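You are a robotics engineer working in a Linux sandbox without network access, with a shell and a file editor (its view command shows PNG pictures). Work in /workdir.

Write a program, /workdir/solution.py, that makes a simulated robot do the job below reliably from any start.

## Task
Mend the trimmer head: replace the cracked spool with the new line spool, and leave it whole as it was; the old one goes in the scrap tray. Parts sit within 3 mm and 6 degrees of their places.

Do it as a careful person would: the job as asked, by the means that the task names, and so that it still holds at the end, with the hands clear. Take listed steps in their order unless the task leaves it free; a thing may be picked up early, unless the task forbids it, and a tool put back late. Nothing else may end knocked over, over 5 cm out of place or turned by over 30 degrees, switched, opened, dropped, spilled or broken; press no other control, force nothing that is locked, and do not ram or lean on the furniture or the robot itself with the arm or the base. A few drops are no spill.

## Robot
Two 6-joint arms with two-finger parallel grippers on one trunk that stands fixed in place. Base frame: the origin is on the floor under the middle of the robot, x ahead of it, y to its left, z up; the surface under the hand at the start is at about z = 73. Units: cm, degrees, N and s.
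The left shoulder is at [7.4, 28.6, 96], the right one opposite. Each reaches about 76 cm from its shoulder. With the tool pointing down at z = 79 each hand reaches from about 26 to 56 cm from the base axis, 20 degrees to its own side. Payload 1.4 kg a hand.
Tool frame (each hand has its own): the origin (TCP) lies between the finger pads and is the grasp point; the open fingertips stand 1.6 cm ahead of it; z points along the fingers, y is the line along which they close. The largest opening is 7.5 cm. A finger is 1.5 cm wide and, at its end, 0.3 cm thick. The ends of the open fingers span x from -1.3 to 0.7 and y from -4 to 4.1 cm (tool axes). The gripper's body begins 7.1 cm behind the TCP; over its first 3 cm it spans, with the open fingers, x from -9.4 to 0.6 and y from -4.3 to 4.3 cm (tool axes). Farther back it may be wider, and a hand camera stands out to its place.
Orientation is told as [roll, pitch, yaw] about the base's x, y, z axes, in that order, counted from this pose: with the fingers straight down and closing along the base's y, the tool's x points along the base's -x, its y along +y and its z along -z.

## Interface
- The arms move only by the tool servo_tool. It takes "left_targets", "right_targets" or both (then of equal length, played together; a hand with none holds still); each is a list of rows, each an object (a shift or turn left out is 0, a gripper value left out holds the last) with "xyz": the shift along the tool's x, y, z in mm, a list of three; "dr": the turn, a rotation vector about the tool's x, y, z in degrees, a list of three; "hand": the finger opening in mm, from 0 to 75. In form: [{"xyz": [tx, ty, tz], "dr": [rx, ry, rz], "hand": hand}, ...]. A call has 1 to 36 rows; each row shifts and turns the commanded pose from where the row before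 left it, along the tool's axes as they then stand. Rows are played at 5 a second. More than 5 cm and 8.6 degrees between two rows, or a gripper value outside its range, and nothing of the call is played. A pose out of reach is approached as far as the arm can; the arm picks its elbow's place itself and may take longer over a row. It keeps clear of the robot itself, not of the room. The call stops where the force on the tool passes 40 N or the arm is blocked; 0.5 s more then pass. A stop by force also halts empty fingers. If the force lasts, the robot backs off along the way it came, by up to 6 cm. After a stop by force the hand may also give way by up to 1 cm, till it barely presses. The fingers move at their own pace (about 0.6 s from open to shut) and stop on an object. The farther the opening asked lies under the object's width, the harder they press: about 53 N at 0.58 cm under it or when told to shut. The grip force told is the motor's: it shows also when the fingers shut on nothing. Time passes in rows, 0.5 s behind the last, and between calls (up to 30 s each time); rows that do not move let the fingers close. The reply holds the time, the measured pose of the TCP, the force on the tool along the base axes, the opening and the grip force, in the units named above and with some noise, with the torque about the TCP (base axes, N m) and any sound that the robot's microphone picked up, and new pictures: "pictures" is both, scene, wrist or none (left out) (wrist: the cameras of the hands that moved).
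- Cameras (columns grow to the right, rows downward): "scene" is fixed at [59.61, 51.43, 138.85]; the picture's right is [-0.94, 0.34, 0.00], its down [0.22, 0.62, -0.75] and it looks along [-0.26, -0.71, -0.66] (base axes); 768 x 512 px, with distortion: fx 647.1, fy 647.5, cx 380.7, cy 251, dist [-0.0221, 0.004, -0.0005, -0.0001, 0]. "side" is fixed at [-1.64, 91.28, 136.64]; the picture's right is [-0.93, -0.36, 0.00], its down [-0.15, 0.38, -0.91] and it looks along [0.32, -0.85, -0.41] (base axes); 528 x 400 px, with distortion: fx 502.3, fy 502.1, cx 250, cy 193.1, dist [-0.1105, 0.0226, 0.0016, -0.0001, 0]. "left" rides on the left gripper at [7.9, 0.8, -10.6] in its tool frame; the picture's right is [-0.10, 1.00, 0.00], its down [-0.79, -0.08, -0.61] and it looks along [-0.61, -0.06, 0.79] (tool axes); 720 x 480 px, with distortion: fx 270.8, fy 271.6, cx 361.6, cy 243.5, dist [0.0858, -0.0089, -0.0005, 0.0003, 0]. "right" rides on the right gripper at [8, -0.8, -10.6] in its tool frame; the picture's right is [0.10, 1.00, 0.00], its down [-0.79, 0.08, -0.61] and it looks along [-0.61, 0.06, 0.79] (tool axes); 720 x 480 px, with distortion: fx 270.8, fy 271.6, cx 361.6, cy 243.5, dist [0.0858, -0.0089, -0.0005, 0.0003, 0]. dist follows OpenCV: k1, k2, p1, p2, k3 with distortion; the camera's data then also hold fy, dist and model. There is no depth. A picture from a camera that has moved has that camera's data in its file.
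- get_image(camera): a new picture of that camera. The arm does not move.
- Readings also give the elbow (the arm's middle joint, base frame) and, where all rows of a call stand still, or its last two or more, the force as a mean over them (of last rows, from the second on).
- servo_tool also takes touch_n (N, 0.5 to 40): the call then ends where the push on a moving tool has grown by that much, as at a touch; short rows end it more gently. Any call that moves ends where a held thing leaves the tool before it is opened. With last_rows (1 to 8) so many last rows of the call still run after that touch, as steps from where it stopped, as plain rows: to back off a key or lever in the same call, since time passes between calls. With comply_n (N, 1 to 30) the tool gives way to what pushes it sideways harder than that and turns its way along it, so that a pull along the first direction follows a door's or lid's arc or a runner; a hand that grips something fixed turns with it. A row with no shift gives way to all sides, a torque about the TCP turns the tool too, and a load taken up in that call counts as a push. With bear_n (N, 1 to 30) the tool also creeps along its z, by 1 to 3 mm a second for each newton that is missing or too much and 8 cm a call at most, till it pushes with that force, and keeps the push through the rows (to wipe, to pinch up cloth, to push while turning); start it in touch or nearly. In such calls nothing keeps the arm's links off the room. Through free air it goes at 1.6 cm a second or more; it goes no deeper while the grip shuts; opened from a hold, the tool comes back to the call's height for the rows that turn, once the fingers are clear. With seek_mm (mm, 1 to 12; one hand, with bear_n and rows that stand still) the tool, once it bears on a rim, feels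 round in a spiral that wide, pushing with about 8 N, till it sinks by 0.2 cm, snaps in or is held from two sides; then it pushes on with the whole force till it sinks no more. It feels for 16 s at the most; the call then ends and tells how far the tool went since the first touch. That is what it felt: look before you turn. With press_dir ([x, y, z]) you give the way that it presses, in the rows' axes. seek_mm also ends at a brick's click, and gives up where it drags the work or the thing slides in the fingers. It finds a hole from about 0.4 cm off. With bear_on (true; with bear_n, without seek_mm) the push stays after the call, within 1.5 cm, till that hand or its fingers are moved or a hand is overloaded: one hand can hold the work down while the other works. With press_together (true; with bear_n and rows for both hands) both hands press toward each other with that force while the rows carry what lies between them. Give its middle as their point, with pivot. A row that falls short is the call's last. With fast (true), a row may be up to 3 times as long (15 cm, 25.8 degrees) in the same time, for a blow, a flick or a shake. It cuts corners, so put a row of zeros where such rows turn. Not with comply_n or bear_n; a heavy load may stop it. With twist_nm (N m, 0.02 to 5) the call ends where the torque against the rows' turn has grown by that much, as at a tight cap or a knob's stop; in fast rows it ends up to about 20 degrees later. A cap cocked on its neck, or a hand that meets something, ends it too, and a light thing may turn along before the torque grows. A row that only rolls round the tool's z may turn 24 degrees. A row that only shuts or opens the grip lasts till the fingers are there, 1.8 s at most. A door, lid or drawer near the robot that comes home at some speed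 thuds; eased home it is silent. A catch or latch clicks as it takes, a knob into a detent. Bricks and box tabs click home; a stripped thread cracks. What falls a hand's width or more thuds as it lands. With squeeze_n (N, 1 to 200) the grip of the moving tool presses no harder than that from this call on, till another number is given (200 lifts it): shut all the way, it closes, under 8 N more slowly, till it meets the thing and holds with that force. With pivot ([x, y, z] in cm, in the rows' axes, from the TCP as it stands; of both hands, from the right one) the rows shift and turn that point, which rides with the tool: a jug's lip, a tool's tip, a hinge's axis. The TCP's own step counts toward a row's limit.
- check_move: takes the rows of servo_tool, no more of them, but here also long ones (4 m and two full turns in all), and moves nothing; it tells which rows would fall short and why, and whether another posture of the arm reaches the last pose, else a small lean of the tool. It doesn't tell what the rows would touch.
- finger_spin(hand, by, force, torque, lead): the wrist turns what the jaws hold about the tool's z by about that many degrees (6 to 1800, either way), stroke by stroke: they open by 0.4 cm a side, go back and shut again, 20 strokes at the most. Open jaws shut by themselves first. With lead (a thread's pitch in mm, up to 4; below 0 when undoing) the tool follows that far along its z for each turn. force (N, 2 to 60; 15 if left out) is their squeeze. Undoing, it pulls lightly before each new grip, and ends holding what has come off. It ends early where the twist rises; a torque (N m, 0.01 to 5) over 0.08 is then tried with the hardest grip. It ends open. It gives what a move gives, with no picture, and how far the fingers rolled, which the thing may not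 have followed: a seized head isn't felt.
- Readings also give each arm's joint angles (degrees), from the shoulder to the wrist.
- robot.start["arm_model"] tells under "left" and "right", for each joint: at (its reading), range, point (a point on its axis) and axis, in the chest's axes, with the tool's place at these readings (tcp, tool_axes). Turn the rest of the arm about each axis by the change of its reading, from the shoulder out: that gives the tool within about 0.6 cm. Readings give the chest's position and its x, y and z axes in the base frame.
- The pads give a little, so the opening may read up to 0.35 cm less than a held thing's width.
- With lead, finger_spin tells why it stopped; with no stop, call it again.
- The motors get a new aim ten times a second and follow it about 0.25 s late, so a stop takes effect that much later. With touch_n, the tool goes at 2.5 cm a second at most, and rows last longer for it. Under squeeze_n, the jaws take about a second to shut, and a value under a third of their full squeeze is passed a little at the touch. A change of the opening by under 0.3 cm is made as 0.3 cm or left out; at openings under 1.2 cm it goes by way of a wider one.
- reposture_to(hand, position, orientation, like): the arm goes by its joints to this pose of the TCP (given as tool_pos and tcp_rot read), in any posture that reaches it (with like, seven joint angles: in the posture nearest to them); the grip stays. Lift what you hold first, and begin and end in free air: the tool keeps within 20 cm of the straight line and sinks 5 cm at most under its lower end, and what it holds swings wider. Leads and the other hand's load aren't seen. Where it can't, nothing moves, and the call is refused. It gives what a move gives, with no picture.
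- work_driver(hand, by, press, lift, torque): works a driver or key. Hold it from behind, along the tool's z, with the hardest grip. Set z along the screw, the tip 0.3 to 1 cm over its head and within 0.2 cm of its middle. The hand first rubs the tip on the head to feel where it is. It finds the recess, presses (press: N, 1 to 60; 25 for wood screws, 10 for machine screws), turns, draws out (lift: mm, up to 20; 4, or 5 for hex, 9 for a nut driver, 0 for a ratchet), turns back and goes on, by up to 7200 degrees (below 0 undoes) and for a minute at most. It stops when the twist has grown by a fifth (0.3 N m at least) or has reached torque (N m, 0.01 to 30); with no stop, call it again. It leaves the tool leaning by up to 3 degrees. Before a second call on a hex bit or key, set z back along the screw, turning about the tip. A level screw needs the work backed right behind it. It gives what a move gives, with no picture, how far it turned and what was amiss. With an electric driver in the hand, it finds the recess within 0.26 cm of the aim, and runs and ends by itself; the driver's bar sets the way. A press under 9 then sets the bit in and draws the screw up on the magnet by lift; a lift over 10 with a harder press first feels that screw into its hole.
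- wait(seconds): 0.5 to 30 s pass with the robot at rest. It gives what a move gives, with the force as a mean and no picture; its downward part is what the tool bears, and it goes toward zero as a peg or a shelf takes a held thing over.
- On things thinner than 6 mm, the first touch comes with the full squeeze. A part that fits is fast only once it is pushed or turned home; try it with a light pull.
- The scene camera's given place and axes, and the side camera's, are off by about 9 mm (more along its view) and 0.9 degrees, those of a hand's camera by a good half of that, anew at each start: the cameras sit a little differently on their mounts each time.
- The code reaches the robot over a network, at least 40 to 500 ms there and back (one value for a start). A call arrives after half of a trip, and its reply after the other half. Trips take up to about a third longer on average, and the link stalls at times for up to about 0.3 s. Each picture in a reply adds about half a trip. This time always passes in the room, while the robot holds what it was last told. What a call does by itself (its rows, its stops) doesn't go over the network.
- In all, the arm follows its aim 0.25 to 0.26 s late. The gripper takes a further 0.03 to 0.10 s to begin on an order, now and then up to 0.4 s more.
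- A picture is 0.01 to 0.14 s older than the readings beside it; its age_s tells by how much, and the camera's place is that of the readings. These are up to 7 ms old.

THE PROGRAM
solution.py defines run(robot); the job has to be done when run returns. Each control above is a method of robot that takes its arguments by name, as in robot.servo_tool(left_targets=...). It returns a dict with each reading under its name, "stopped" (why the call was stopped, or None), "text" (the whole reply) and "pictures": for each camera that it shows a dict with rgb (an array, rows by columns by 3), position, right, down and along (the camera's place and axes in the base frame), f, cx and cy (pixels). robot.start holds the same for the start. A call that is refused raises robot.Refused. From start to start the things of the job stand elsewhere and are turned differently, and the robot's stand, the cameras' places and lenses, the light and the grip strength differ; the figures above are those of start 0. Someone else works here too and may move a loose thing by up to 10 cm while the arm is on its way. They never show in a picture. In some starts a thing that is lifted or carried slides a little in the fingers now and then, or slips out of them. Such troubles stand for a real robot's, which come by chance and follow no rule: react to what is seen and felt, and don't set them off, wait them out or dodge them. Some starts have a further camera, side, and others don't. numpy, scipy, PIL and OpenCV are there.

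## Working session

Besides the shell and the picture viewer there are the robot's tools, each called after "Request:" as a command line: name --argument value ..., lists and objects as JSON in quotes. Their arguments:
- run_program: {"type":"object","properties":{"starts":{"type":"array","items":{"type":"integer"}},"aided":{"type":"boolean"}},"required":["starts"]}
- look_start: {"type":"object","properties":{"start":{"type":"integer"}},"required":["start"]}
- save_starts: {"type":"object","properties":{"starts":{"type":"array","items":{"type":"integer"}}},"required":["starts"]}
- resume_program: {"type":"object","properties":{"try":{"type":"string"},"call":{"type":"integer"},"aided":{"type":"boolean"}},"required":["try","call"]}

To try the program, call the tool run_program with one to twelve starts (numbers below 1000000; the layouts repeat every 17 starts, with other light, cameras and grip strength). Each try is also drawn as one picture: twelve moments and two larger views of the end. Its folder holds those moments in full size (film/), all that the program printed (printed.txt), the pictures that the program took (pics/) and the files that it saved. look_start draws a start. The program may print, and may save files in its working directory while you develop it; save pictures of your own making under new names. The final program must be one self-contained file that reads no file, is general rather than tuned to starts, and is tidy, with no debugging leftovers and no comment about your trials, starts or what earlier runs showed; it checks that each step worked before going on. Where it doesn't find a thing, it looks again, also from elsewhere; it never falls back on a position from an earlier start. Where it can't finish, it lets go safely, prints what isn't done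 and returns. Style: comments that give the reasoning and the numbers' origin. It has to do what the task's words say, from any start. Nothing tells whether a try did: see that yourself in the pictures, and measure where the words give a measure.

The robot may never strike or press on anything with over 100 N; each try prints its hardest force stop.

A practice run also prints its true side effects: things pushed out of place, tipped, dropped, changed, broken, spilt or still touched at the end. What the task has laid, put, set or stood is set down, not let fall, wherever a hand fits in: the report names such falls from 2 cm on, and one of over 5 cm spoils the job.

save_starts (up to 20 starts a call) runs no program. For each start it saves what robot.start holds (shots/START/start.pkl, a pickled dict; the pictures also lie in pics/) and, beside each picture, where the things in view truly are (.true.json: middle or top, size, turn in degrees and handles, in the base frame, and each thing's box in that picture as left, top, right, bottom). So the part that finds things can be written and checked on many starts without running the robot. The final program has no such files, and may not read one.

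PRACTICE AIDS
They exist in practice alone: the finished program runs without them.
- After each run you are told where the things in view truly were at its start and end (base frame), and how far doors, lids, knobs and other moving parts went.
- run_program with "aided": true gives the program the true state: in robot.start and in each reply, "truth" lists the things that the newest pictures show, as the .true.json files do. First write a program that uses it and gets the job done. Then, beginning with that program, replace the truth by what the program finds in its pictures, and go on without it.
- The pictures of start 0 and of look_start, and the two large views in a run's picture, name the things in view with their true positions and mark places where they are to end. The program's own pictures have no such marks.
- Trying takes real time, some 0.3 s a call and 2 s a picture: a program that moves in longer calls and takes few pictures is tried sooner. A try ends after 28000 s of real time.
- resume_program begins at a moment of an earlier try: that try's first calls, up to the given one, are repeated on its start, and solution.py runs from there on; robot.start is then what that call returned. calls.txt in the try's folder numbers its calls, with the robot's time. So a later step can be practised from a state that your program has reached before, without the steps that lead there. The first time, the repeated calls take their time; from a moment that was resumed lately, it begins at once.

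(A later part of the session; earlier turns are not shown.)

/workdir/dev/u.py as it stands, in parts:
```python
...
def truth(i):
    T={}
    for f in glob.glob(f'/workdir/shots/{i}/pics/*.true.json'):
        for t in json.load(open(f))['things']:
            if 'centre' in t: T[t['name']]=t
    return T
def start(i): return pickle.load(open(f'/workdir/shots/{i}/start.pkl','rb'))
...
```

```bash
cd /workdir; ls . dev runs; cat dev/p1_vision.py
```

```text
.:
dev
pics
runs
shots
solution.py
start0

dev:
c1.py
c2.py
c3.py
dv.py
e1.py
e2.py
e3.py
ex.py
fing.py
mont.py
p1_vision.py
t1.py
t2.py
t3.py
t4.py
t5.py
u.py
vis0.py

runs:
002_start2
003_start2
004_start2
import cv2
import numpy as np
from scipy.spatial.transform import Rotation

# ---------------------------------------------------------------- the things

UP = np.array([0., 0., 1.])
BOARD_Z = 74.2  # the bench at about 73 plus the 1.2 cm board; refined from the head's foot
TRAY_HALF = np.array([7.5, 6.25])
TRAY_RIM, TRAY_FLOOR = 2.8, 0.4

WOOD, GREEN, RED, BLUE, LINE, PALE, GREY, BLACK, STEEL, FINGER, HIDDEN = range(11)
TONES = np.array([[0, 0, 0], [-.35, .03, -.15], [.7, -.2, -.2], [-.55, -.7, -.2], [.6, .35, -.45],
                  [-.17, -.22, .2], [-.2, -.33, -.3], [-.16, -.25, -1.], [-.18, -.25, .2], [0, 0, -.7]])
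TONE_SPREAD = np.array([.08, .08, .4])
LOOKS_LIKE = np.array([WOOD, GREEN, RED, BLUE, RED, GREY, GREY, GREY, GREY])


def spool_outline(body, line):
    return [(.94, 0, body), (4, 0, body), (4, .35, body), (3.8, .35, line), (3.8, 2.1, body), (4, 2.1, body),
            (4, 2.37, body), (1.57, 2.37, body), (1.57, 4.1, body), (.94, 4.1, body), (.94, 0, body)]


OUTLINES = {name: np.array(line, float) for name, line in {
    'housing': [(0, 0, GREY), (6.8, 0, GREY), (6.8, 1.36, GREY), (6.55, 1.67, GREY), (2, 1.67, BLACK),
                (2, 3.02, BLACK), (5.05, 3.02, BLACK), (5.05, 5.3, BLACK), (4.6, 5.3, BLACK), (4.6, 6.4, BLACK),
                (4.4, 6.4, BLACK), (4.4, 3.35, BLACK), (.83, 3.35, BLACK), (.83, 5.95, STEEL), (0, 5.95, STEEL)],
    'cover': [(4.8, 0, GREEN), (5.1, 0, GREEN), (5.1, 1.12, GREEN), (4.95, 1.33, GREEN), (2.88, 1.33, GREEN),
              (2.88, 2.7, GREEN), (2.47, 2.7, GREEN), (2.47, 1.1, GREEN), (4.8, 1.1, GREEN), (4.8, 0, GREEN)],
    'knob': [(0, 0, RED), (2.8, 0, RED), (2.8, .2, RED), (2.4, .2, RED), (2.4, 3.04, RED), (1.9, 3.6, RED),
             (0, 3.6, RED)],
    'new spool': spool_outline(BLUE, LINE),
    'cracked spool': spool_outline(PALE, PALE)}.items()}
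SEAT = {'housing': 0., 'cracked spool': 3.42, 'new spool': 3.42, 'knob': 5.8, 'cover': 5.4}

# The silhouette of a fingertip as the hand's camera sees it (tool axes, y counted from the pad).
FINGERTIP = np.array([(-1.03, 0, 1.), (-.8, 0, 1.18), (-.61, 0, 1.42), (-.33, 0, 1.54), (-.04, 0, 1.6),
                      (.33, 0, 1.54), (.66, .02, 1.5), (.66, .24, 1.48), (.63, .31, 1.3), (.62, .37, 1.07),
                      (.63, .45, .52), (.64, .53, .03), (.61, .62, -.36), (.6, .7, -.8), (.6, .81, -1.21)])
FINGER_ROOT = np.array([(.65, .9, -1.5), (-3.4, 0, -1.5), (.65, 0, -1.5), (.65, 3.5, -4.8), (-9.4, 0, -6.5),
                        (.65, 3.5, -7), (-4, 0, -7)])
SLAB_LOW, SLAB_HIGH = np.array([-7.5, -44., 83.5]), np.array([16.5, 44., 88.])


def unit(v):
    return v / np.linalg.norm(v, axis=-1, keepdims=True)


def angle(a, b):
    return np.degrees(np.arccos(np.clip(a @ b, -1, 1)))


def turn_onto(a, b):
    """The smallest rotation that takes direction a to direction b."""
    return Rotation.from_rotvec(np.cross(a, b) / np.sinc(angle(a, b) / 180)).as_matrix()


def about(axis, degrees):
    """Rotation matrices about one of the base's axes (0, 1, 2), for one angle or an array of them."""
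    vectors = np.asarray(degrees, float)[..., None] * np.eye(3)[axis]
    return Rotation.from_rotvec(vectors.reshape(-1, 3), degrees=True).as_matrix().reshape(vectors.shape + (3,))


def frame_of(axis):
    x = unit(np.cross([0., 1., 0.] if abs(axis[1]) < .9 else [1., 0., 0.], axis))
    return np.column_stack([x, np.cross(axis, x), axis])


def tone(rgb):
    log = np.log(rgb + 8.)
    return np.stack([log[..., 0] - log[..., 1], log[..., 1] - log[..., 2], np.log(rgb.mean(-1) + 8.)], -1)


def level_grid(step):
    """Points of the work area in front of the robot, as rows along y and columns along x."""
    return np.stack(np.meshgrid(np.arange(-15, 80, step), np.arange(-70, 75, step)), -1)


def at_height(xy, z):
    xy = np.asarray(xy, float)
    return np.concatenate([xy, np.full(xy.shape[:-1] + (1,), float(z))], -1)


# ---------------------------------------------------------------- seeing

class View:
    """A picture with its camera model."""

    def __init__(self, pic):
        self.rgb = np.asarray(pic['rgb'], np.float32)
        self.pos = np.array(pic['position'], float)
        self.axes = np.array([pic['right'], pic['down'], pic['along']], float)
        self.f = np.array([pic['f'], pic.get('fy', pic['f'])], float)
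        self.centre = np.array([pic['cx'], pic['cy']], float)
        self.dist = np.array(pic.get('dist', np.zeros(5)), float)
        self.clear = np.ones(self.rgb.shape[:2], np.uint8)
        self.doubt = 1.  # degrees that the camera's axes may be off
        self._colours = None

    def _warp(self, q):
        k1, k2, p1, p2, k3 = self.dist
        x, y = q[..., 0], q[..., 1]
        r = np.minimum(x * x + y * y, 3.)
        g = 1 + r * (k1 + r * (k2 + r * k3))
        return np.stack([x * g + 2 * p1 * x * y + p2 * (r + 2 * x * x),
                         y * g + p1 * (r + 2 * y * y) + 2 * p2 * x * y], -1)

    def project(self, points):
        c = (points - self.pos) @ self.axes.T
        return self._warp(c[..., :2] / np.maximum(c[..., 2:], 1e-3)) * self.f + self.centre

    def rays(self, px):
        seen = (px - self.centre) / self.f
        q = seen.copy()
        for _ in range(8):
            q += .85 * (seen - self._warp(q))
        return unit(np.concatenate([q, np.ones_like(q[..., :1])], -1) @ self.axes)

    def sample(self, px, image):
        px = np.clip(px, -9, 9999).astype(np.float32)
        return cv2.remap(image, px[..., 0], px[..., 1], cv2.INTER_LINEAR)

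    def pixel(self, px, image):
        h, w = self.clear.shape
        i = np.rint(np.clip(px, 0, [w - 1, h - 1])).astype(int)
        return image[i[..., 1], i[..., 0]]

    def shows(self, px, points):
        """Which points lie in the picture, neither behind the fingers nor behind the shoulder slab."""
        ray = points - self.pos + 1e-9
        near, far = (SLAB_LOW - 1 - self.pos) / ray, (SLAB_HIGH + [1, 1, 0] - self.pos) / ray
        enter, leave = np.minimum(near, far).max(-1), np.maximum(near, far).min(-1)
        inside = (px > 2).all(-1) & (px < np.array(self.clear.shape[::-1]) - 3).all(-1)
        return inside & (self.pixel(px, self.clear) > 0) & ~((enter < leave) & (enter < 1) & (leave > 0))

    def hide_fingers(self, tcp, R, opening):
        for side in (1, -1):
            for shape in (np.vstack([FINGERTIP, FINGER_ROOT[:3]]), FINGER_ROOT):
                px = self.project(tcp + (shape + [0, opening / 2, 0]) * [1, side, 1] @ R.T)
                cv2.fillConvexPoly(self.clear, cv2.convexHull(np.rint(px).astype(np.int32)), 0)
        self.clear[int(self.project(tcp + R @ [.65, 0, -4.])[1]):] = 0
        self.clear = cv2.erode(self.clear, np.ones((5, 5), np.uint8))

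    def colours(self):
        """Colour classes, judged against the board's wood so that the camera's cast drops out."""
        if self._colours is None:
            tones = tone(cv2.GaussianBlur(self.rgb, (0, 0), 1.2))
            ground = at_height(level_grid(1.5)[15:-8, 12:52], BOARD_Z)
            px = self.project(ground)
            t = self.pixel(px, tones)[self.shows(px, ground)]
            t = t[(np.abs(t[:, 0] - .6 * t[:, 1]) < .13) & (t[:, 2] > 3.7), :2]
            wood = np.array([.21, .35])
            if len(t) > 20:
                wood = t[np.argsort(t.sum(1))[int(.92 * len(t))]]
                for _ in range(6):
                    wood = np.median(t[np.linalg.norm(t - wood, axis=1) < .11], 0)
            u, v = tones[..., 0] - wood[0], tones[..., 1] - wood[1]
            warmth, redness = u + v, u - .6 * v
            self._colours = np.select(
                [(warmth < -.75) & (redness < .3), (redness > .27) & (warmth > -.3),
                 (redness < -.17) & (warmth > -.55), (warmth > -.17) & (np.abs(redness) < .12)],
                [BLUE, RED, GREEN, WOOD], GREY)
        return self._colours

    def colour_at(self, points):
        px = self.project(points)
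        return np.where(self.shows(px, points), self.pixel(px, self.colours()), HIDDEN)


class Body:
    """One round part, or the housing with the parts seated in it: the middle of its foot and its axis."""

    def __init__(self, names, foot, axis=UP):
        self.names, self.foot, self.axis = list(names), np.array(foot, float), np.array(axis, float)
        lines = [OUTLINES[n] + [0, SEAT[n] - SEAT[self.names[0]], 0] for n in self.names]
        self.faces = np.vstack([np.hstack([l[:-1, :2], l[1:, :2], l[:-1, 2:]]) for l in lines])
        self.radius, self.height = self.faces[:, :2].max(0)

    def copy(self):
        return Body(self.names, self.foot, self.axis)

    def cast(self, origin, rays):
        """Distance and colour at which each ray first meets one of the conical faces."""
        F = frame_of(self.axis)
        o, d = (origin - self.foot) @ F, (rays @ F)[..., None, :]
        r0, z0, r1, z1, colour = self.faces.T
        z1 = np.where(np.abs(z1 - z0) < 1e-3, z0 + 1e-3, z1)
        k = (r1 - r0) / (z1 - z0)
        m, n = r0 + k * (o[2] - z0), k * d[..., 2]
        a = d[..., 0] ** 2 + d[..., 1] ** 2 - n * n + 1e-12
        b = o[0] * d[..., 0] + o[1] * d[..., 1] - m * n
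        disc = b * b - a * (o[0] ** 2 + o[1] ** 2 - m * m)
        root, best = np.sqrt(np.maximum(disc, 0)), np.full(a.shape, np.inf)
        for t in ((-b - root) / a, (-b + root) / a):
            s = (o[2] + t * d[..., 2] - z0) / (z1 - z0)
            best = np.minimum(best, np.where((disc > 0) & (t > 0) & (s >= 0) & (s <= 1), t, np.inf))
        depth = best.min(-1)
        return depth, np.where(np.isfinite(depth), colour[best.argmin(-1)], WOOD).astype(int)

    def contour(self, view, others=()):
        """The visible edges: points, their pixels and normals, and the colour due on either side."""
        F = frame_of(self.axis)
        o = (view.pos - self.foot) @ F
        scale, off_axis = view.f[0] / np.linalg.norm(o), np.hypot(*o[:2])
        points, tangents = [], []
        for r, z, r1, z1, _ in self.faces:
            if r > 0:
                a = np.linspace(0, 2 * np.pi, int(np.clip(2 * r * scale, 24, 120)), endpoint=False)
                points.append(np.column_stack([r * np.cos(a), r * np.sin(a), z + 0 * a]))
                tangents.append(np.column_stack([-np.sin(a), np.cos(a), 0 * a]))
            if r == r1 and abs(z1 - z) > .9 and off_axis > r:  # a wall shows two straight flanks
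                h = np.linspace(z, z1, int(3 * abs(z1 - z)) + 2)[1:-1]
                for a in np.arctan2(o[1], o[0]) + np.array([-1, 1]) * np.arccos(r / off_axis):
                    points.append(np.column_stack([r * np.cos(a) + 0 * h, r * np.sin(a) + 0 * h, h]))
                    tangents.append(np.tile(UP, (len(h), 1)))
        X = np.vstack(points) @ F.T + self.foot
        px = view.project(X)
        normal = unit(view.project(X + .01 * np.vstack(tangents) @ F.T) - px + 1e-9)[:, ::-1] * [1, -1]
        spots = px[:, None] + np.array([-2.5, -.15, .15, 2.5])[:, None] * normal[:, None]
        rays = np.concatenate([view.rays(np.clip(spots, -50, 2 * view.centre + 50)), unit(X - view.pos)[:, None]], 1)
        depth, colour = self.cast(view.pos, rays)
        for other in others:
            d, c = other.cast(view.pos, rays)
            depth, colour = np.minimum(depth, d), np.where(d < depth, c, colour)
        keep = (depth[:, 4] > np.linalg.norm(X - view.pos, axis=1) - .04) & view.shows(spots, X[:, None]).all(1)
        keep &= (colour[:, 0] == colour[:, 1]) & (colour[:, 2] == colour[:, 3])
        return X[keep], px[keep], normal[keep], colour[keep][:, 1:3]


def edge_response(view, px, normal, sides, reach):
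    """How much of the expected colour step there is along each normal, in half pixels up to reach."""
    t = np.arange(-2 * reach - 6, 2 * reach + 7) / 2
    line = px[:, None] + t[:, None] * normal[:, None]
    along = (normal[:, ::-1] * [-1, 1])[:, None]
    rgb = sum(view.sample(line + k * along, view.rgb) for k in (-1, 0, 1)) / 3
    step = TONES[sides[:, 1]] - TONES[sides[:, 0]]
    crease = sides[:, 0] == sides[:, 1]  # only shading tells these, and it may go either way
    step[crease] = [0, 0, .4]
    w = step / TONE_SPREAD ** 2
    signal = np.einsum('ntc,nc->nt', tone(rgb), w / (w * step).sum(1, keepdims=True))
    rise = signal[:, 8:-4] + signal[:, 9:-3] - signal[:, 4:-8] - signal[:, 3:-9]
    return t[6:-6], np.where(crease[:, None], np.abs(rise), np.maximum(rise, 0)) / 2, rgb


def find_edges(view, px, normal, sides, reach):
    """Offset in pixels of the real edge along each normal, and the weight that it deserves."""
    t, response, rgb = edge_response(view, px, normal, sides, reach)
    rows = np.arange(len(px))
    response = response * ((response >= np.roll(response, 1, 1)) & (response >= np.roll(response, -1, 1)))
    response[:, [0, -1]] = 0
    i = (response * np.exp(-(t / reach) ** 2)).argmax(1)
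    # The fraction of a pixel comes from the mix of channels that best ignores shading on both sides.
    local = rgb[rows[:, None], i[:, None] + np.arange(13)].astype(float)
    A, B = local[:, 1:3].mean(1), local[:, 10:12].mean(1)
    cov = 9 * np.eye(3) + .05 * (A[:, :, None] * A[:, None] + B[:, :, None] * B[:, None])
    signal = np.einsum('ntc,nc->nt', local, np.linalg.solve(cov, (B - A)[..., None])[..., 0])
    slope = np.maximum(signal[:, 2:] - signal[:, :-2], 0) ** 2 + 1e-12
    offset = t[i] + (slope * (np.arange(11) - 5) / 2).sum(1) / slope.sum(1)
    return offset, np.clip((response[rows, i] - .1) / .3, 0, 1) * np.where(sides[:, 0] == sides[:, 1], .3, 1)


def edge_jacobian(view, X, px, normal, moves):
    return np.column_stack([((view.project(X + 1e-3 * m) - px) * normal).sum(1) / 1e-3 for m in moves])


def robust_step(J, offset, weight, slack, prior, gone):
    """Least squares that lets go of edges over slack pixels off. Neighbouring edge points err
    together, so each counts as if it were good to 1.5 px only."""
    move = np.zeros(J.shape[1])
    for _ in range(6):
        w = weight / (1 + ((offset - J @ move) / slack) ** 2) / 1.5 ** 2
        move = np.linalg.solve(J.T @ (J * w[:, None]) + prior, J.T @ (w * offset) - prior @ gone)
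    return move


def slide(view, body, others, reach):
    """Shifts the body by up to reach pixels to where its whole outline meets the most edges."""
    X, px, normal, sides = body.contour(view, others)
    if len(X) < 20:
        return
    t, response, _ = edge_response(view, px, normal, sides, 2 * reach)
    response = np.minimum(response, .7) * np.where(sides[:, 0] == sides[:, 1], .3, 1)[:, None]
    sight = X.mean(0) - view.pos
    across = np.arange(-reach, reach + .1) / view.f[0]
    grid = np.stack(np.meshgrid(across, across, np.linspace(-.006, .006, 7) * reach), -1).reshape(-1, 3)
    grid = grid @ frame_of(unit(sight)).T * np.linalg.norm(sight)
    shift = grid @ edge_jacobian(view, X, px, normal, np.eye(3)).T
    i = np.clip(np.rint(2 * (shift - t[0])), 0, len(t) - 1).astype(int)
    body.foot = body.foot + grid[response[np.arange(len(X)), i].sum(1).argmax()]


def fit(view, body, others=(), shift=1., tilt=4., reach=10):
    """Moves the body onto its edges in the picture. shift (cm) and tilt (degrees) say how far off it
    may be. Returns the share of its outline that was found within a pixel."""
    prior = np.diag(1 / np.r_[np.broadcast_to(shift, 3), np.radians([tilt, tilt])] ** 2)
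    foot, axis = body.foot.copy(), body.axis.copy()
    if reach:
        slide(view, body, others, reach)
    for span, slack in ((5, 2.), (4, 1.2), (3, .8), (2, .5), (2, .5)):
        X, px, normal, sides = body.contour(view, others)
        if len(X) < 20:
            return 0.
        offset, weight = find_edges(view, px, normal, sides, span)
        F = frame_of(body.axis)[:, :2]
        J = edge_jacobian(view, X, px, normal, [*np.eye(3), *(np.cross(e, X - body.foot) for e in F.T)])
        move = robust_step(J, offset, weight, slack, prior, np.r_[body.foot - foot, np.cross(axis, body.axis) @ F])
        body.foot = body.foot + move[:3]
        body.axis = Rotation.from_rotvec(F @ move[3:]).apply(body.axis)
    border = sides[:, 0] != sides[:, 1]
    return ((weight > .3) & (np.abs(offset - J @ move) < 1))[border].sum() / max(border.sum(), 40)


def colour_match(view, body, others=()):
    """The share of the body's visible surface that has the colour it should have, and the share of
    the body that is in view."""
    middle = body.foot + body.axis * body.height / 2
    g = np.linspace(-1, 1, 31) * np.hypot(body.radius, body.height / 2)
    points = middle + np.stack(np.meshgrid(g, g, [0]), -1).reshape(-1, 3) @ frame_of(unit(middle - view.pos)).T
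    rays = unit(points - view.pos)
    depth, due = body.cast(view.pos, rays)
    seen, on_body = view.colour_at(points), np.isfinite(depth)
    visible = on_body & (seen != HIDDEN)
    for other in others:
        visible &= other.cast(view.pos, rays)[0] > depth
    return (seen == LOOKS_LIKE[due])[visible].sum() / max(visible.sum(), 10), visible.sum() / max(on_body.sum(), 1)


def ring(middle, radius, count=48):
    a = np.linspace(0, 2 * np.pi, count, endpoint=False)
    return middle + radius * np.column_stack([np.cos(a), np.sin(a), 0 * a])


def likely_places(view, names, z, count=3):
    """Feet of the discs of the right colour and size that the picture shows for a body standing at z."""
    body = Body(names, [0, 0, z])
    colours, radius, height = {
        'cover': ((GREEN, RED), 5.1, 1.3), 'knob': ((RED,), 2.5, 2.), 'new spool': ((BLUE,), 4., 2.4),
        'cracked spool': ((GREY,), 4., 2.4)}.get(names[-1] if names[-1] == 'cover' or len(names) == 1 else '',
                                                 ((GREY, BLUE, RED), 6.8, 1.7))
    if names[-1] == 'cover':
        height = body.height - 1.4 - .9 * ('knob' in names)
    step = .4
    grid = level_grid(step)
    seen = view.colour_at(at_height(grid, z + height))

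    def share(mask, inner, outer):
        r = np.hypot(*np.meshgrid(*[np.arange(-outer // step, outer // step + 1) * step] * 2))
        kernel = ((r >= inner) & (r <= outer)).astype(np.float32)
        total = np.maximum(cv2.filter2D((seen != HIDDEN).astype(np.float32), -1, kernel), .6 * kernel.sum())
        return cv2.filter2D(mask.astype(np.float32), -1, kernel) / total

    mine = np.isin(seen, colours)
    inside = share(mine, 0, radius)
    score = inside - share(mine, radius + .5, radius + 2) + .5 * share(seen == WOOD, body.radius + 1, body.radius + 4)
    score[inside < .4] = 0
    places = []
    while len(places) < count and score.max() > .5:
        xy = grid.reshape(-1, 2)[score.argmax()]
        places.append(at_height(xy, z))
        score[np.linalg.norm(grid - xy, axis=-1) < radius] = 0
    return places


def find_tray(view, z, others=(), near=None):
    """(score, middle, yaw) of the best rim-sized rectangle that is grey inside and has wood around."""
    step = .25
    grid = level_grid(step)
    seen = view.colour_at(at_height(grid, z + TRAY_RIM))
    window = np.ones(grid.shape[:2], bool) if near is None else np.linalg.norm(grid - near, axis=-1) < 26
    window &= seen != HIDDEN
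    for other in others:
        rays = unit(at_height(grid[window], z + TRAY_RIM) - view.pos)
        close = np.linalg.norm(np.cross(rays, other.foot - view.pos), axis=1) < other.radius + other.height
        hidden = np.zeros(len(rays), bool)
        hidden[close] = np.isfinite(other.cast(view.pos, rays[close])[0])
        window[window] = ~hidden
    wood, grey = ((seen == WOOD) & window).astype(np.float32), ((seen != WOOD) & window).astype(np.float32)
    offsets = np.stack(np.meshgrid(*[np.arange(-48, 49) * step] * 2), -1)

    def best_at(yaw):
        # Signed distance from a rim with corners rounded by 1.3 cm.
        q = np.abs(offsets @ about(2, yaw)[:2, :2]) - TRAY_HALF + 1.3
        d = np.linalg.norm(np.maximum(q, 0), axis=-1) + np.minimum(q.max(-1), 0) - 1.3
        outside, inside = (d > 0) & (d < 1.2), (d < 0) & (d > -1.2)
        for_wood = outside / outside.sum() - inside / inside.sum() - 2 * (d < -1.2) / (d < -1.2).sum()
        score = cv2.filter2D(wood, -1, for_wood.astype(np.float32))
        score[cv2.filter2D(grey, -1, ((d < 0) / (d < 0).sum()).astype(np.float32)) < .25] = 0
        return score.max(), grid.reshape(-1, 2)[score.argmax()], yaw

    coarse = max((best_at(yaw) for yaw in range(-90, 90, 15)), key=lambda found: found[0])
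    return max((best_at(coarse[2] + yaw) for yaw in range(-9, 10, 3)), key=lambda found: found[0])


def finger_shift(view, tcp, R, opening):
    """Where the fingertips show in the picture against where they should (tool axes), and how well."""
    k = np.arange(0, len(FINGERTIP) - 1, 1 / 3) + 1 / 6
    along = np.diff(FINGERTIP, axis=0)[k.astype(int)]
    points = FINGERTIP[k.astype(int)] + (k % 1)[:, None] * along + [0, opening / 2, 0]
    points, along = np.vstack([points, points * [1, -1, 1]]) @ R.T, np.vstack([along, along * [-1, 1, -1]]) @ R.T
    roll = np.cross(view.axes[2], points)
    sides = np.tile([FINGER, WOOD], (len(points), 1))

    def outline(shift):
        X = tcp + points + shift[:3] + shift[3] * roll
        px = view.project(X)
        return X, px, unit(view.project(X + .01 * along) - px)[:, ::-1] * [1, -1]

    # The mount is off by about 5 mm, so a search over 2 cm covers it.
    light = cv2.GaussianBlur(tone(view.rgb)[..., 2], (0, 0), .8)
    across = np.arange(-2, 2.01, .1)
    grid = np.stack(np.meshgrid(across, across, np.arange(-2, 2.1, .25)), -1).reshape(-1, 3) @ view.axes
    px, normal = view.project(tcp + points[::2] + grid[:, None]), outline(np.zeros(4))[2][::2]
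    contrast = view.sample(px + 1.5 * normal, light) - view.sample(px - 1.5 * normal, light)
    shift = np.r_[grid[np.clip(contrast, -.1, .3).mean(1).argmax()], 0]
    for span, slack in ((4, 1.5), (3, .8), (2, .5), (2, .5)):
        X, px, normal = outline(shift)
        offset, weight = find_edges(view, px, normal, sides, span)
        J = edge_jacobian(view, X, px, normal, [*np.eye(3), roll])
        move = robust_step(J, offset, weight, slack, np.diag([1, 1, 1, 1e4]), shift)
        shift = shift + move
    return shift[:3] @ R, np.mean((weight > .3) & (np.abs(offset - J @ move) < .8))
```

```bash
cd /workdir/dev; cat u.py dv.py ex.py t4.py t5.py; cat e3.py
```

```text
import numpy as np, cv2, json, pickle, glob
def truth(i):
    T={}
    for f in glob.glob(f'/workdir/shots/{i}/pics/*.true.json'):
        for t in json.load(open(f))['things']:
            if 'centre' in t: T[t['name']]=t
    return T
def start(i): return pickle.load(open(f'/workdir/shots/{i}/start.pkl','rb'))
def proj(p,X):
    R=np.array([p['right'],p['down'],p['along']]); c=(np.asarray(X,float)-p['position'])@R.T
    x,y=c[...,0]/c[...,2],c[...,1]/c[...,2]; k1,k2,p1,p2,k3=p['dist']; r=x*x+y*y; g=1+k1*r+k2*r*r+k3*r**3
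    return np.stack([p['f']*(x*g+2*p1*x*y+p2*(r+2*x*x))+p['cx'],p['fy']*(y*g+p1*(r+2*y*y)+2*p2*x*y)+p['cy']],-1)
def circ(c,r,z,n=90):
    a=np.linspace(0,2*np.pi,n); return np.stack([c[0]+r*np.cos(a),c[1]+r*np.sin(a),z+0*a],-1)
def rect(t,z):
    a=np.radians(t['yaw']); u=np.array([np.cos(a),np.sin(a),0])*t['size'][0]/2; v=np.array([-np.sin(a),np.cos(a),0])*t['size'][1]/2
    c=np.array([*t['centre'][:2],z]); P=[c+u+v,c+u-v,c-u-v,c-u+v,c+u+v]
    return np.vstack([np.linspace(P[k],P[k+1],40) for k in range(4)])
def draw(im,p,X,col=(0,255,255),s=1):
    R=np.array([p['right'],p['down'],p['along']]); c=(X-p['position'])@R.T
    ok=(c[:,2]>1)&(np.hypot(c[:,0],c[:,1])<2*c[:,2])
    for q in (proj(p,X[ok])+.5)*s-.5: cv2.circle(im,(int(round(q[0])),int(round(q[1]))),0,col,-1)
def overlay(view,bodies,size=450,label='',pad=12):
    pts=[b.contour(view,[o for o in bodies if o is not b]) for b in bodies]
    allp=np.vstack([p[1] for p in pts]+[view.project(bodies[0].foot)[None]]); lo=allp.min(0)-pad; w=(allp.max(0)+pad-lo).max(); s=size/w
    M=np.array([[s,0,-lo[0]*s],[0,s,-lo[1]*s]]); im=cv2.warpAffine((255*(view.rgb[...,::-1]/255)**.7).astype('uint8'),M,(size,size),flags=cv2.INTER_CUBIC)
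    for X,px,n,sd in pts:
        for q,k in zip((px-lo)*s,sd): cv2.circle(im,(int(round(q[0])),int(round(q[1]))),1,(0,255,255) if k[0]!=k[1] else (255,255,0),-1)
    cv2.putText(im,label,(4,16),0,.5,(255,255,255),1); return im
def sheet(ims,n=4,f='/tmp/a.png'):
    ims=list(ims)
    while len(ims)%n: ims.append(ims[0]*0)
    cv2.imwrite(f,np.vstack([np.hstack(ims[i:i+n]) for i in range(0,len(ims),n)]))
import numpy as np, pickle
from scipy.spatial.transform import Rotation as Ro
D=np.diag([-1.,1,-1])
def rot(rpy): return Ro.from_euler('xyz',rpy,degrees=True).as_matrix()@D
def rpy(R): return Ro.from_matrix(R@D).as_euler('xyz',degrees=True)
class X:
    def __init__(s,robot):
        s.r=robot; s.o=robot.start; s.log=[('start',robot.start)]; s.T={}; s.up(s.o)
        s.cmd={h:s.pose(h) for h in ('left','right')}
    def up(s,o):
        for t in o.get('truth',[]) or []:
            if 'centre' in t: s.T[t['name']]=t
    def pose(s,h): return np.array(s.o[h+'_tool_pos']),rot(s.o[h+'_tcp_rot'])
    def rows(s,p0,R0,p,R,step=3.,n=None):
        w=Ro.from_matrix(R0.T@R).as_rotvec(); n=n or int(max(1,np.ceil(np.linalg.norm(p-p0)/step),np.ceil(np.degrees(np.linalg.norm(w))/7)))
        return [dict(xyz=list(10*(R0@Ro.from_rotvec(w*k/n).as_matrix()).T@(p-p0)/n),dr=list(np.degrees(w)/n)) for k in range(n)]
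    def call(s,h,rows,tag='',**k):
        o=s.r.servo_tool(**{h+'_targets':rows},**k); s.o=o; s.up(o); s.log.append((tag,o))
        p,R=s.pose(h)
        print(tag,p,o[h+'_tcp_rot'],'F',o[h+'_contact_force'],'op',o[h+'_opening'],o[h+'_finger_force'],o['stopped'] or '')
        extra=[l for l in o['text'].split('\n') if not l.startswith(('left_','right_','chest','clock','left joints','right joints'))]
        if extra: print('   ',extra)
        return o
    def go(s,h,p,a=(0,0,0),tag='',step=3.,hand=None,still=0,**k):
        p=np.array(p,float);R=rot(a); rows=s.rows(*s.cmd[h],p,R,step)+[{} for _ in range(still)]
        if hand is not None: rows[0]['hand']=hand
        s.cmd[h]=(p,R); return s.call(h,rows,tag,**k)
    def fix(s,h,p,a=(0,0,0),tag='',n=2,**k):
        for i in range(n):
            q,Q=s.pose(h); cp,cR=s.cmd[h]
            o=s.go(h,cp+np.array(p)-q,rpy(rot(a)@Q.T@cR),tag+'.fix',**(k if i==n-1 else {}))
        return o
    def grip(s,h,w,tag='',**k): return s.call(h,[{'hand':w},{},{}],tag,**k)
    def pic(s,c,tag):
        o=s.r.get_image(camera=c); s.up(o); s.log.append((tag,o)); return o
    def tr(s,*names):
        print('   T',*[(n,s.T[n]['centre'],s.T[n]['tilt'],s.T[n]['foot_top_z']) for n in names if n in s.T])
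    def save(s): pickle.dump(s.log,open('log.pkl','wb'))
from p1_vision import *
from u import start,truth
import time,sys
np.set_printoptions(precision=1,suppress=True,linewidth=170)
exec(open('dv.py').read())
def pose(o,h): return np.array(o[h+'_tool_pos']),Rotation.from_euler('xyz',o[h+'_tcp_rot'],degrees=True).as_matrix()@np.diag([-1,1,-1.])
import pickle
rec=[];t0=time.time()
for i in range(57):
    d=start(i);T=truth(i)
    for c,p in d['pictures'].items():
        v=View(p);hand=c in('left','right')
        if hand:
            t,R=pose(d,c); s,q=finger_shift(v,t,R,7.5); v.pos-=R@s; v.hide_fingers(t,R,7.5)
        got=[]
        for names,k in ((['housing','cracked spool','knob','cover'],'trimmer head'),(['new spool'],'new line spool')):
            for pl in likely_places(v,names,74.2):
                b=Body(names,pl); q=fit(v,b,shift=3 if hand else (3,3,.3),tilt=5 if hand else 1,reach=12 if hand else 6)
                m,vis=colour_match(v,b); rg=v.colour_at(ring(b.foot,b.radius+2)); w=(rg==WOOD).sum()/max((rg!=HIDDEN).sum(),1)
                if hand: E=turn_onto(b.axis,UP); f=t+E@(b.foot-t)
                else: f=b.foot
                rec.append((i,c,k,np.linalg.norm(f[:2]-T[k]['centre'][:2]),f[2]-74.2,angle(b.axis,UP),q,m,vis,w))
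                if q>.4 and m>.6 and w>.2: got.append(b)
        s,xy,yaw=find_tray(v,74.2,got); rec.append((i,c,'tray',np.linalg.norm(xy-T['scrap tray']['centre'][:2]),(yaw-T['scrap tray']['yaw']+90)%180-90,0,s,0,0,0))
pickle.dump(rec,open('/tmp/rec.pkl','wb')); print((time.time()-t0)/57)
import pickle,numpy as np
np.set_printoptions(precision=2,suppress=True,linewidth=170)
rec=pickle.load(open('/tmp/rec.pkl','rb'))
for k in ('trimmer head','new line spool','tray'):
    for cams in (('scene','side'),('left','right')):
        A=np.array([r[3:] for r in rec if r[2]==k and r[1] in cams]); ok=A[:,0]<7
        print(k,cams,ok.sum(),(~ok).sum()); print(np.percentile(A[ok],[5,50,95],axis=0))
        B=A[~ok]; print(' false:',B[np.argsort(-B[:,3]*(B[:,4]+.1)*(B[:,6]+.2))[:3]])
def run(robot):
    x=X(robot); H=np.array(x.T['trimmer head']['centre']); S=np.array(x.T['new line spool']['centre'])
    h='right'; X0,Y0=H[0],H[1]+.85
    def views(n,c,z):
        for i,(d,a) in enumerate([((0,0,z+6),(0,0,0)),((3,0,z+3),(0,0,0)),((-4,0,z+3),(0,0,0)),((-7,0,z+1),(0,-25,0)),((-8,0,z),(0,-40,0))]):
            x.go(h,[c[0]+d[0],c[1]+d[1],d[2]],a,tag=f'{n}{i}',pictures='wrist',still=1)
        x.go(h,[c[0]-6,c[1],z+6],tag='up')
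    try:
        x.go('left',[30,25,95],tag='obs')
        x.go(h,[X0,Y0,92],tag='a'); views('H',(X0,Y0),86)
        x.go(h,[X0,Y0,88],tag='a')
        x.go(h,[X0,Y0,82.8],tag='a2',step=.4,pictures='wrist')
        x.grip(h,0,'g',pictures='wrist',squeeze_n=30); x.tr('head cover')
        for k in range(5): x.go(h,[X0,Y0,83+.2*k],tag='l',step=.2)
        x.go(h,[X0,Y0,86],tag='l1',step=.5,pictures='wrist'); x.tr('head cover','bump knob')
        x.go(h,[X0,Y0,88],tag='l2',step=.5,pictures='wrist'); x.tr('head cover','bump knob')
        x.go(h,[X0+11,Y0-12,88],tag='m',step=2,pictures='wrist'); x.tr('head cover')
        x.go(h,[X0+11,Y0-12,79],tag='d',step=1)
        x.go(h,[X0+11,Y0-12,77.2],tag='d2',step=.2,pictures='wrist'); x.tr('head cover')
        x.grip(h,75,'o')
        x.go(h,[X0+11,Y0-12,88],tag='u',pictures='wrist'); x.tr('head cover')
        x.go(h,[X0,Y0,92],tag='k'); views('HK',(X0,Y0),86)
        x.go(h,[X0,Y0,88],tag='k')
        x.go(h,[X0,Y0,83],tag='k1',step=1,pictures='wrist')
        x.grip(h,0,'kg',pictures='wrist'); x.tr('bump knob')
        x.go(h,[X0,Y0,88],tag='kl',step=.5,pictures='wrist'); x.tr('bump knob','cracked spool')
        x.go(h,[X0+9,Y0-33,88],tag='km',step=2,pictures='wrist')
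        x.go(h,[X0+9,Y0-33,79],tag='kd',step=1)
        x.go(h,[X0+9,Y0-33,77.1],tag='kd2',step=.2,pictures='wrist'); x.tr('bump knob')
        x.grip(h,75,'o')
        x.go(h,[X0+9,Y0-33,86],tag='ku',pictures='wrist'); x.tr('bump knob'); views('K',(X0+9,Y0-33),80.5)
        x.go(h,[X0+5,Y0-15,90],tag='c'); x.go(h,[X0+11,Y0-12,82],tag='C0',pictures='wrist');x.go(h,[X0+13,Y0-14,80],tag='C1',pictures='wrist'); x.go(h,[X0+4,Y0-14,80],(0,-25,0),tag='C2',pictures='wrist')
        x.go(h,[X0+4,Y0-14,90],tag='c')
        x.go(h,[X0,Y0,90],tag='s'); views('HS',(X0,Y0),85)
        x.go(h,[X0,Y0,88],tag='s')
        x.go(h,[X0,Y0,81.8],tag='s2',step=.5,pictures='wrist',hand=50)
        x.grip(h,0,'sg',pictures='wrist'); x.tr('cracked spool')
        x.go(h,[X0,Y0,85],tag='sl0',step=.5,pictures='wrist'); x.tr('cracked spool')
        x.go(h,[X0,Y0,87],tag='sl',step=.5,pictures='wrist'); x.tr('cracked spool')
        x.go(h,[X0-7,Y0+14,87],tag='sm',pictures='wrist')
        x.go(h,[X0-7,Y0+14,78.4],tag='sd',step=.5,pictures='wrist'); x.tr('cracked spool')
        x.grip(h,75,'o')
        x.go(h,[X0-7,Y0+14,84],tag='O0',pictures='wrist'); x.tr('cracked spool')
        x.go(h,[X0-7,Y0+9,82],tag='O1',pictures='wrist')
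        x.go(h,[X0-7,Y0+9,88],tag='u')
        x.go(h,[X0,Y0,90],tag='e'); views('E',(X0,Y0),84); x.pic('scene','sc')
    finally: x.save()
```

View /workdir/start0/pics/000_scene.png

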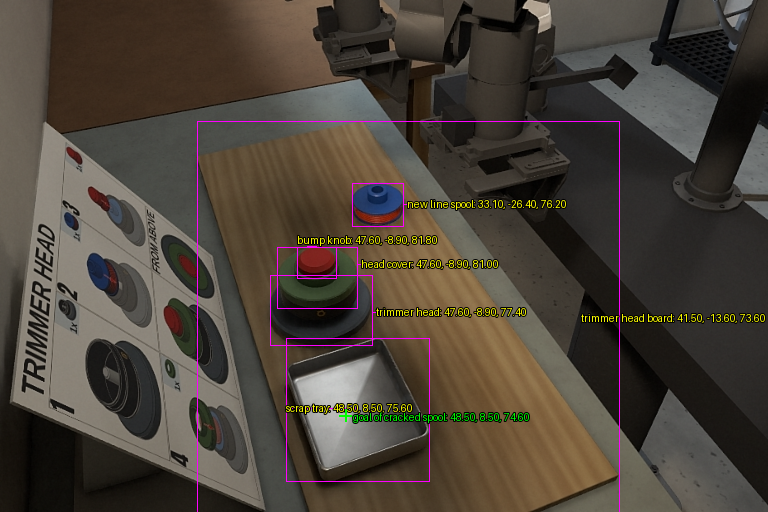

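```bash
cd /workdir/dev; cat mont.py; python -c "
from u import *
np.set_printoptions(precision=1,suppress=True,linewidth=170)
for i in range(17):
    T=truth(i); d=start(i)
    f=lambda n: np.array(T[n]['centre'][:2]) if n in T else None
    print(i,'H',f('trimmer head'),'S',f('new line spool'),'T',f('scrap tray'),round(T['scrap tray']['yaw']),'B',f('trimmer head board'),round(T['trimmer head board']['yaw']),'Lf',f('trimmer head leaflet'),'L',np.array(d['left_tool_pos']),'R',np.array(d['right_tool_pos']))
d=start(0); print(d.keys()); print(d['arm_model']['right']); print(d['text'][:1500])
"
```

```text
import pickle,cv2,numpy as np,sys
# mont.py log tags... ; crops the middle
L=pickle.load(open(sys.argv[1],'rb'))
P={}
for t,o in L:
    for c,p in o['pictures'].items(): P[t]=p['rgb'][...,::-1]
ims=[]
for k in sys.argv[2:]:
    a=(255*(P[k][0:340,190:540]/255.)**.75).astype('uint8'); a=cv2.resize(a,None,fx=1.3,fy=1.3,interpolation=cv2.INTER_CUBIC); cv2.putText(a,k,(5,20),0,.7,(255,255,255),2); ims.append(a)
while len(ims)%4: ims.append(ims[0]*0)
cv2.imwrite('/tmp/a.png',np.vstack([np.hstack(ims[i:i+4]) for i in range(0,len(ims),4)]))
0 H [47.6 -8.9] S [ 33.1 -26.4] T [48.5  8.5] -89 B [ 41.5 -13.6] -89 Lf None L [27.2  3.4 97.3] R [ 30.8 -24.8  97.3]
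1 H [44.9  8.3] S [42.5 -7.9] T [52.9 26.9] -92 B [44.8  5.1] -92 Lf None L [ 28.1  18.3 102.9] R [27.  -4.7 97.3]
2 H [36.8 -5.1] S [ 36.4 -28.3] T [47.  14.4] -90 B [39.5 -7.6] -90 Lf [70.6 -7.2] L [26.4  6.8 97.3] R [ 34.6 -19.4  97.3]
3 H [ 47.  -13.2] S [ 42.9 -33.8] T [53.8 15.3] -88 B [46.9 -6.8] -88 Lf None L [27.3  2.8 97.3] R [ 31.4 -23.9  97.3]
4 H [35.9 -2.2] S [ 34.9 -21.1] T [49.3 16.6] -92 B [41. -5.] -92 Lf None L [26.2  8.  99.7] R [ 29.8 -15.1 100.6]
5 H [44.9  0.2] S [ 42.9 -24.6] T [57.9 21.6] -91 B [49.9 -0.2] -91 Lf None L [31.8 10.1 97.3] R [ 30.7 -13.2 101.4]
6 H [36.3 -6.5] S [ 49.7 -23.8] T [46.2 20.7] -88 B [39.5 -1.6] -88 Lf [71.8  2.3] L [31.4 11.7 97.3] R [ 28.  -17.9 103.2]
7 H [31.7  6.4] S [ 43.5 -19.7] T [44.1 25.9] -93 B [35.4  4.3] -93 Lf [66.3 -1.7] L [ 29.3  16.  101.7] R [ 31.5 -11.   97.4]
8 H [39.2  2.1] S [ 34.2 -23.8] T [40.3 24.4] -91 B [32.5  2.5] -91 Lf [62.6 -1.3] L [31.  12.5 97.3] R [ 26.5  -7.2 101. ]
9 H [31.1 -6.8] S [ 44.6 -25.4] T [44.6 15.6] -91 B [36.8 -6.3] -91 Lf [67.3 -0.5] L [26.9  5.3 97.3] R [ 28.7 -17.  100.7]
10 H [36.1  2.9] S [ 38.5 -23.6] T [47.8 23.6] -90 B [40.3  1.6] -90 Lf [71.9 -2.7] L [ 28.8  17.1 101.6] R [ 31.8 -10.4  97.3]
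11 H [23.7 21.3] S [38.  15.3] T [12.5 49. ] -46 B [22.2 28.1] -46 Lf [39. 54.] L [30.  45.9 97.3] R [27.4  0.4 97.3]
12 H [29.5 -6.5] S [ 26.3 -31.5] T [43.2 15.9] -92 B [34.9 -5.7] -92 Lf [64.1  0.3] L [ 26.6   5.6 101. ] R [ 32.9 -21.8  97.3]
13 H [41.2 -4.7] S [ 47.2 -25.5] T [53.8 21.4] -89 B [46.5 -0.6] -89 Lf None L [30.7 13.2 97.3] R [ 34.1 -19.6  97.3]
14 H [34.3 -7.4] S [ 35.2 -29.9] T [37.1 17. ] -89 B [30.1 -5.1] -89 Lf [ 62.3 -14.4] L [27.2  3.8 99.4] R [ 27.5 -18.9 102.1]
15 H [45.8  0.3] S [ 57.9 -24.2] T [57.5 25.4] -88 B [50.7  3.2] -88 Lf None L [ 30.   14.9 101.1] R [ 29.6 -15.4 101.3]
16 H [30.8 -5.9] S [ 30.4 -22.3] T [45.7 15.9] -90 B [38.1 -6.1] -90 Lf [68.3  0.3] L [ 26.3   7.5 100.3] R [ 29.5 -15.6  97.3]
dict_keys(['stopped', 'text', 'clock', 'left_tool_pos', 'left_tcp_rot', 'left_contact_force', 'left_ft_torque', 'left_opening', 'left_finger_force', 'left_joint angles', 'left_elbow', 'right_tool_pos', 'right_tcp_rot', 'right_contact_force', 'right_ft_torque', 'right_opening', 'right_finger_force', 'right_joint angles', 'right_elbow', 'chest position', 'chest axes', 'pictures', 'arm_model'])
{'at': [10.0, 4.96, 0.0, 101.0, 73.75, 89.74, 9.64], 'range': [[-148.0, 173.0], [-88.0, 118.0], [0.0, 0.0], [2.0, 175.0], [-88.0, 88.0], [2.0, 178.0], [-118.0, 118.0]], 'point': [[6.0, -30.0, -4.09], [7.97, -29.65, 0.0], [7.97, -29.65, 0.0], [10.22, -29.25, 26.3], [35.04, -24.87, 25.33], [38.97, -24.18, 17.95], [35.09, -24.85, 14.4]], 'axis': [[0.0, 0.0, 1.0], [-0.1737, 0.9848, 0.0], [0.0, 0.0, 0.0], [-0.1737, 0.9848, 0.0], [-0.1737, 0.9848, 0.0], [-0.9848, -0.1737, -0.005], [0.0042, 0.0053, -1.0]], 'slides': [False, False, False, False, False, False, False], 'tcp': [30.75, -24.81, 1.29], 'tool_axes': [[-1.0, -0.0064, -0.0042], [-0.0064, 1.0, 0.0053], [0.0042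, 0.0053, -1.0]]}
clock: 0.0
left_tool_pos: [27.24, 3.35, 97.31]
left_tcp_rot: [0.0, -0.4, -0.2]
left_contact_force: [-1.2, -0.1, -0.5]
left_ft_torque: [0.02, 0.01, 0.01]
left_opening: 7.49
left_finger_force: 0.1
left_joint angles: [46.3, 21.5, 0.0, 80.5, 77.7, 90.3, 46.1]
left_elbow: [14.0, 21.58, 120.59]
right_tool_pos: [30.77, -24.8, 97.28]
right_tcp_rot: [0.3, -0.2, 0.4]
right_contact_force: [0.6, 0.6, -0.5]
right_ft_torque: [0.01, -0.01, 0.0]
right_opening: 7.49
right_finger_force: 0.1
right_joint angles: [10.0, 5.0, 0.0, 101.0, 73.8, 89.7, 9.6]
right_elbow: [10.19, -29.18, 122.3]
chest position: [-0.0, -0.01, 96.0]
chest axes: [[1.0, 0.0004, 0.0], [-0.0004, 1.0, 0.0], [0.0, 0.0, 1.0]]
```

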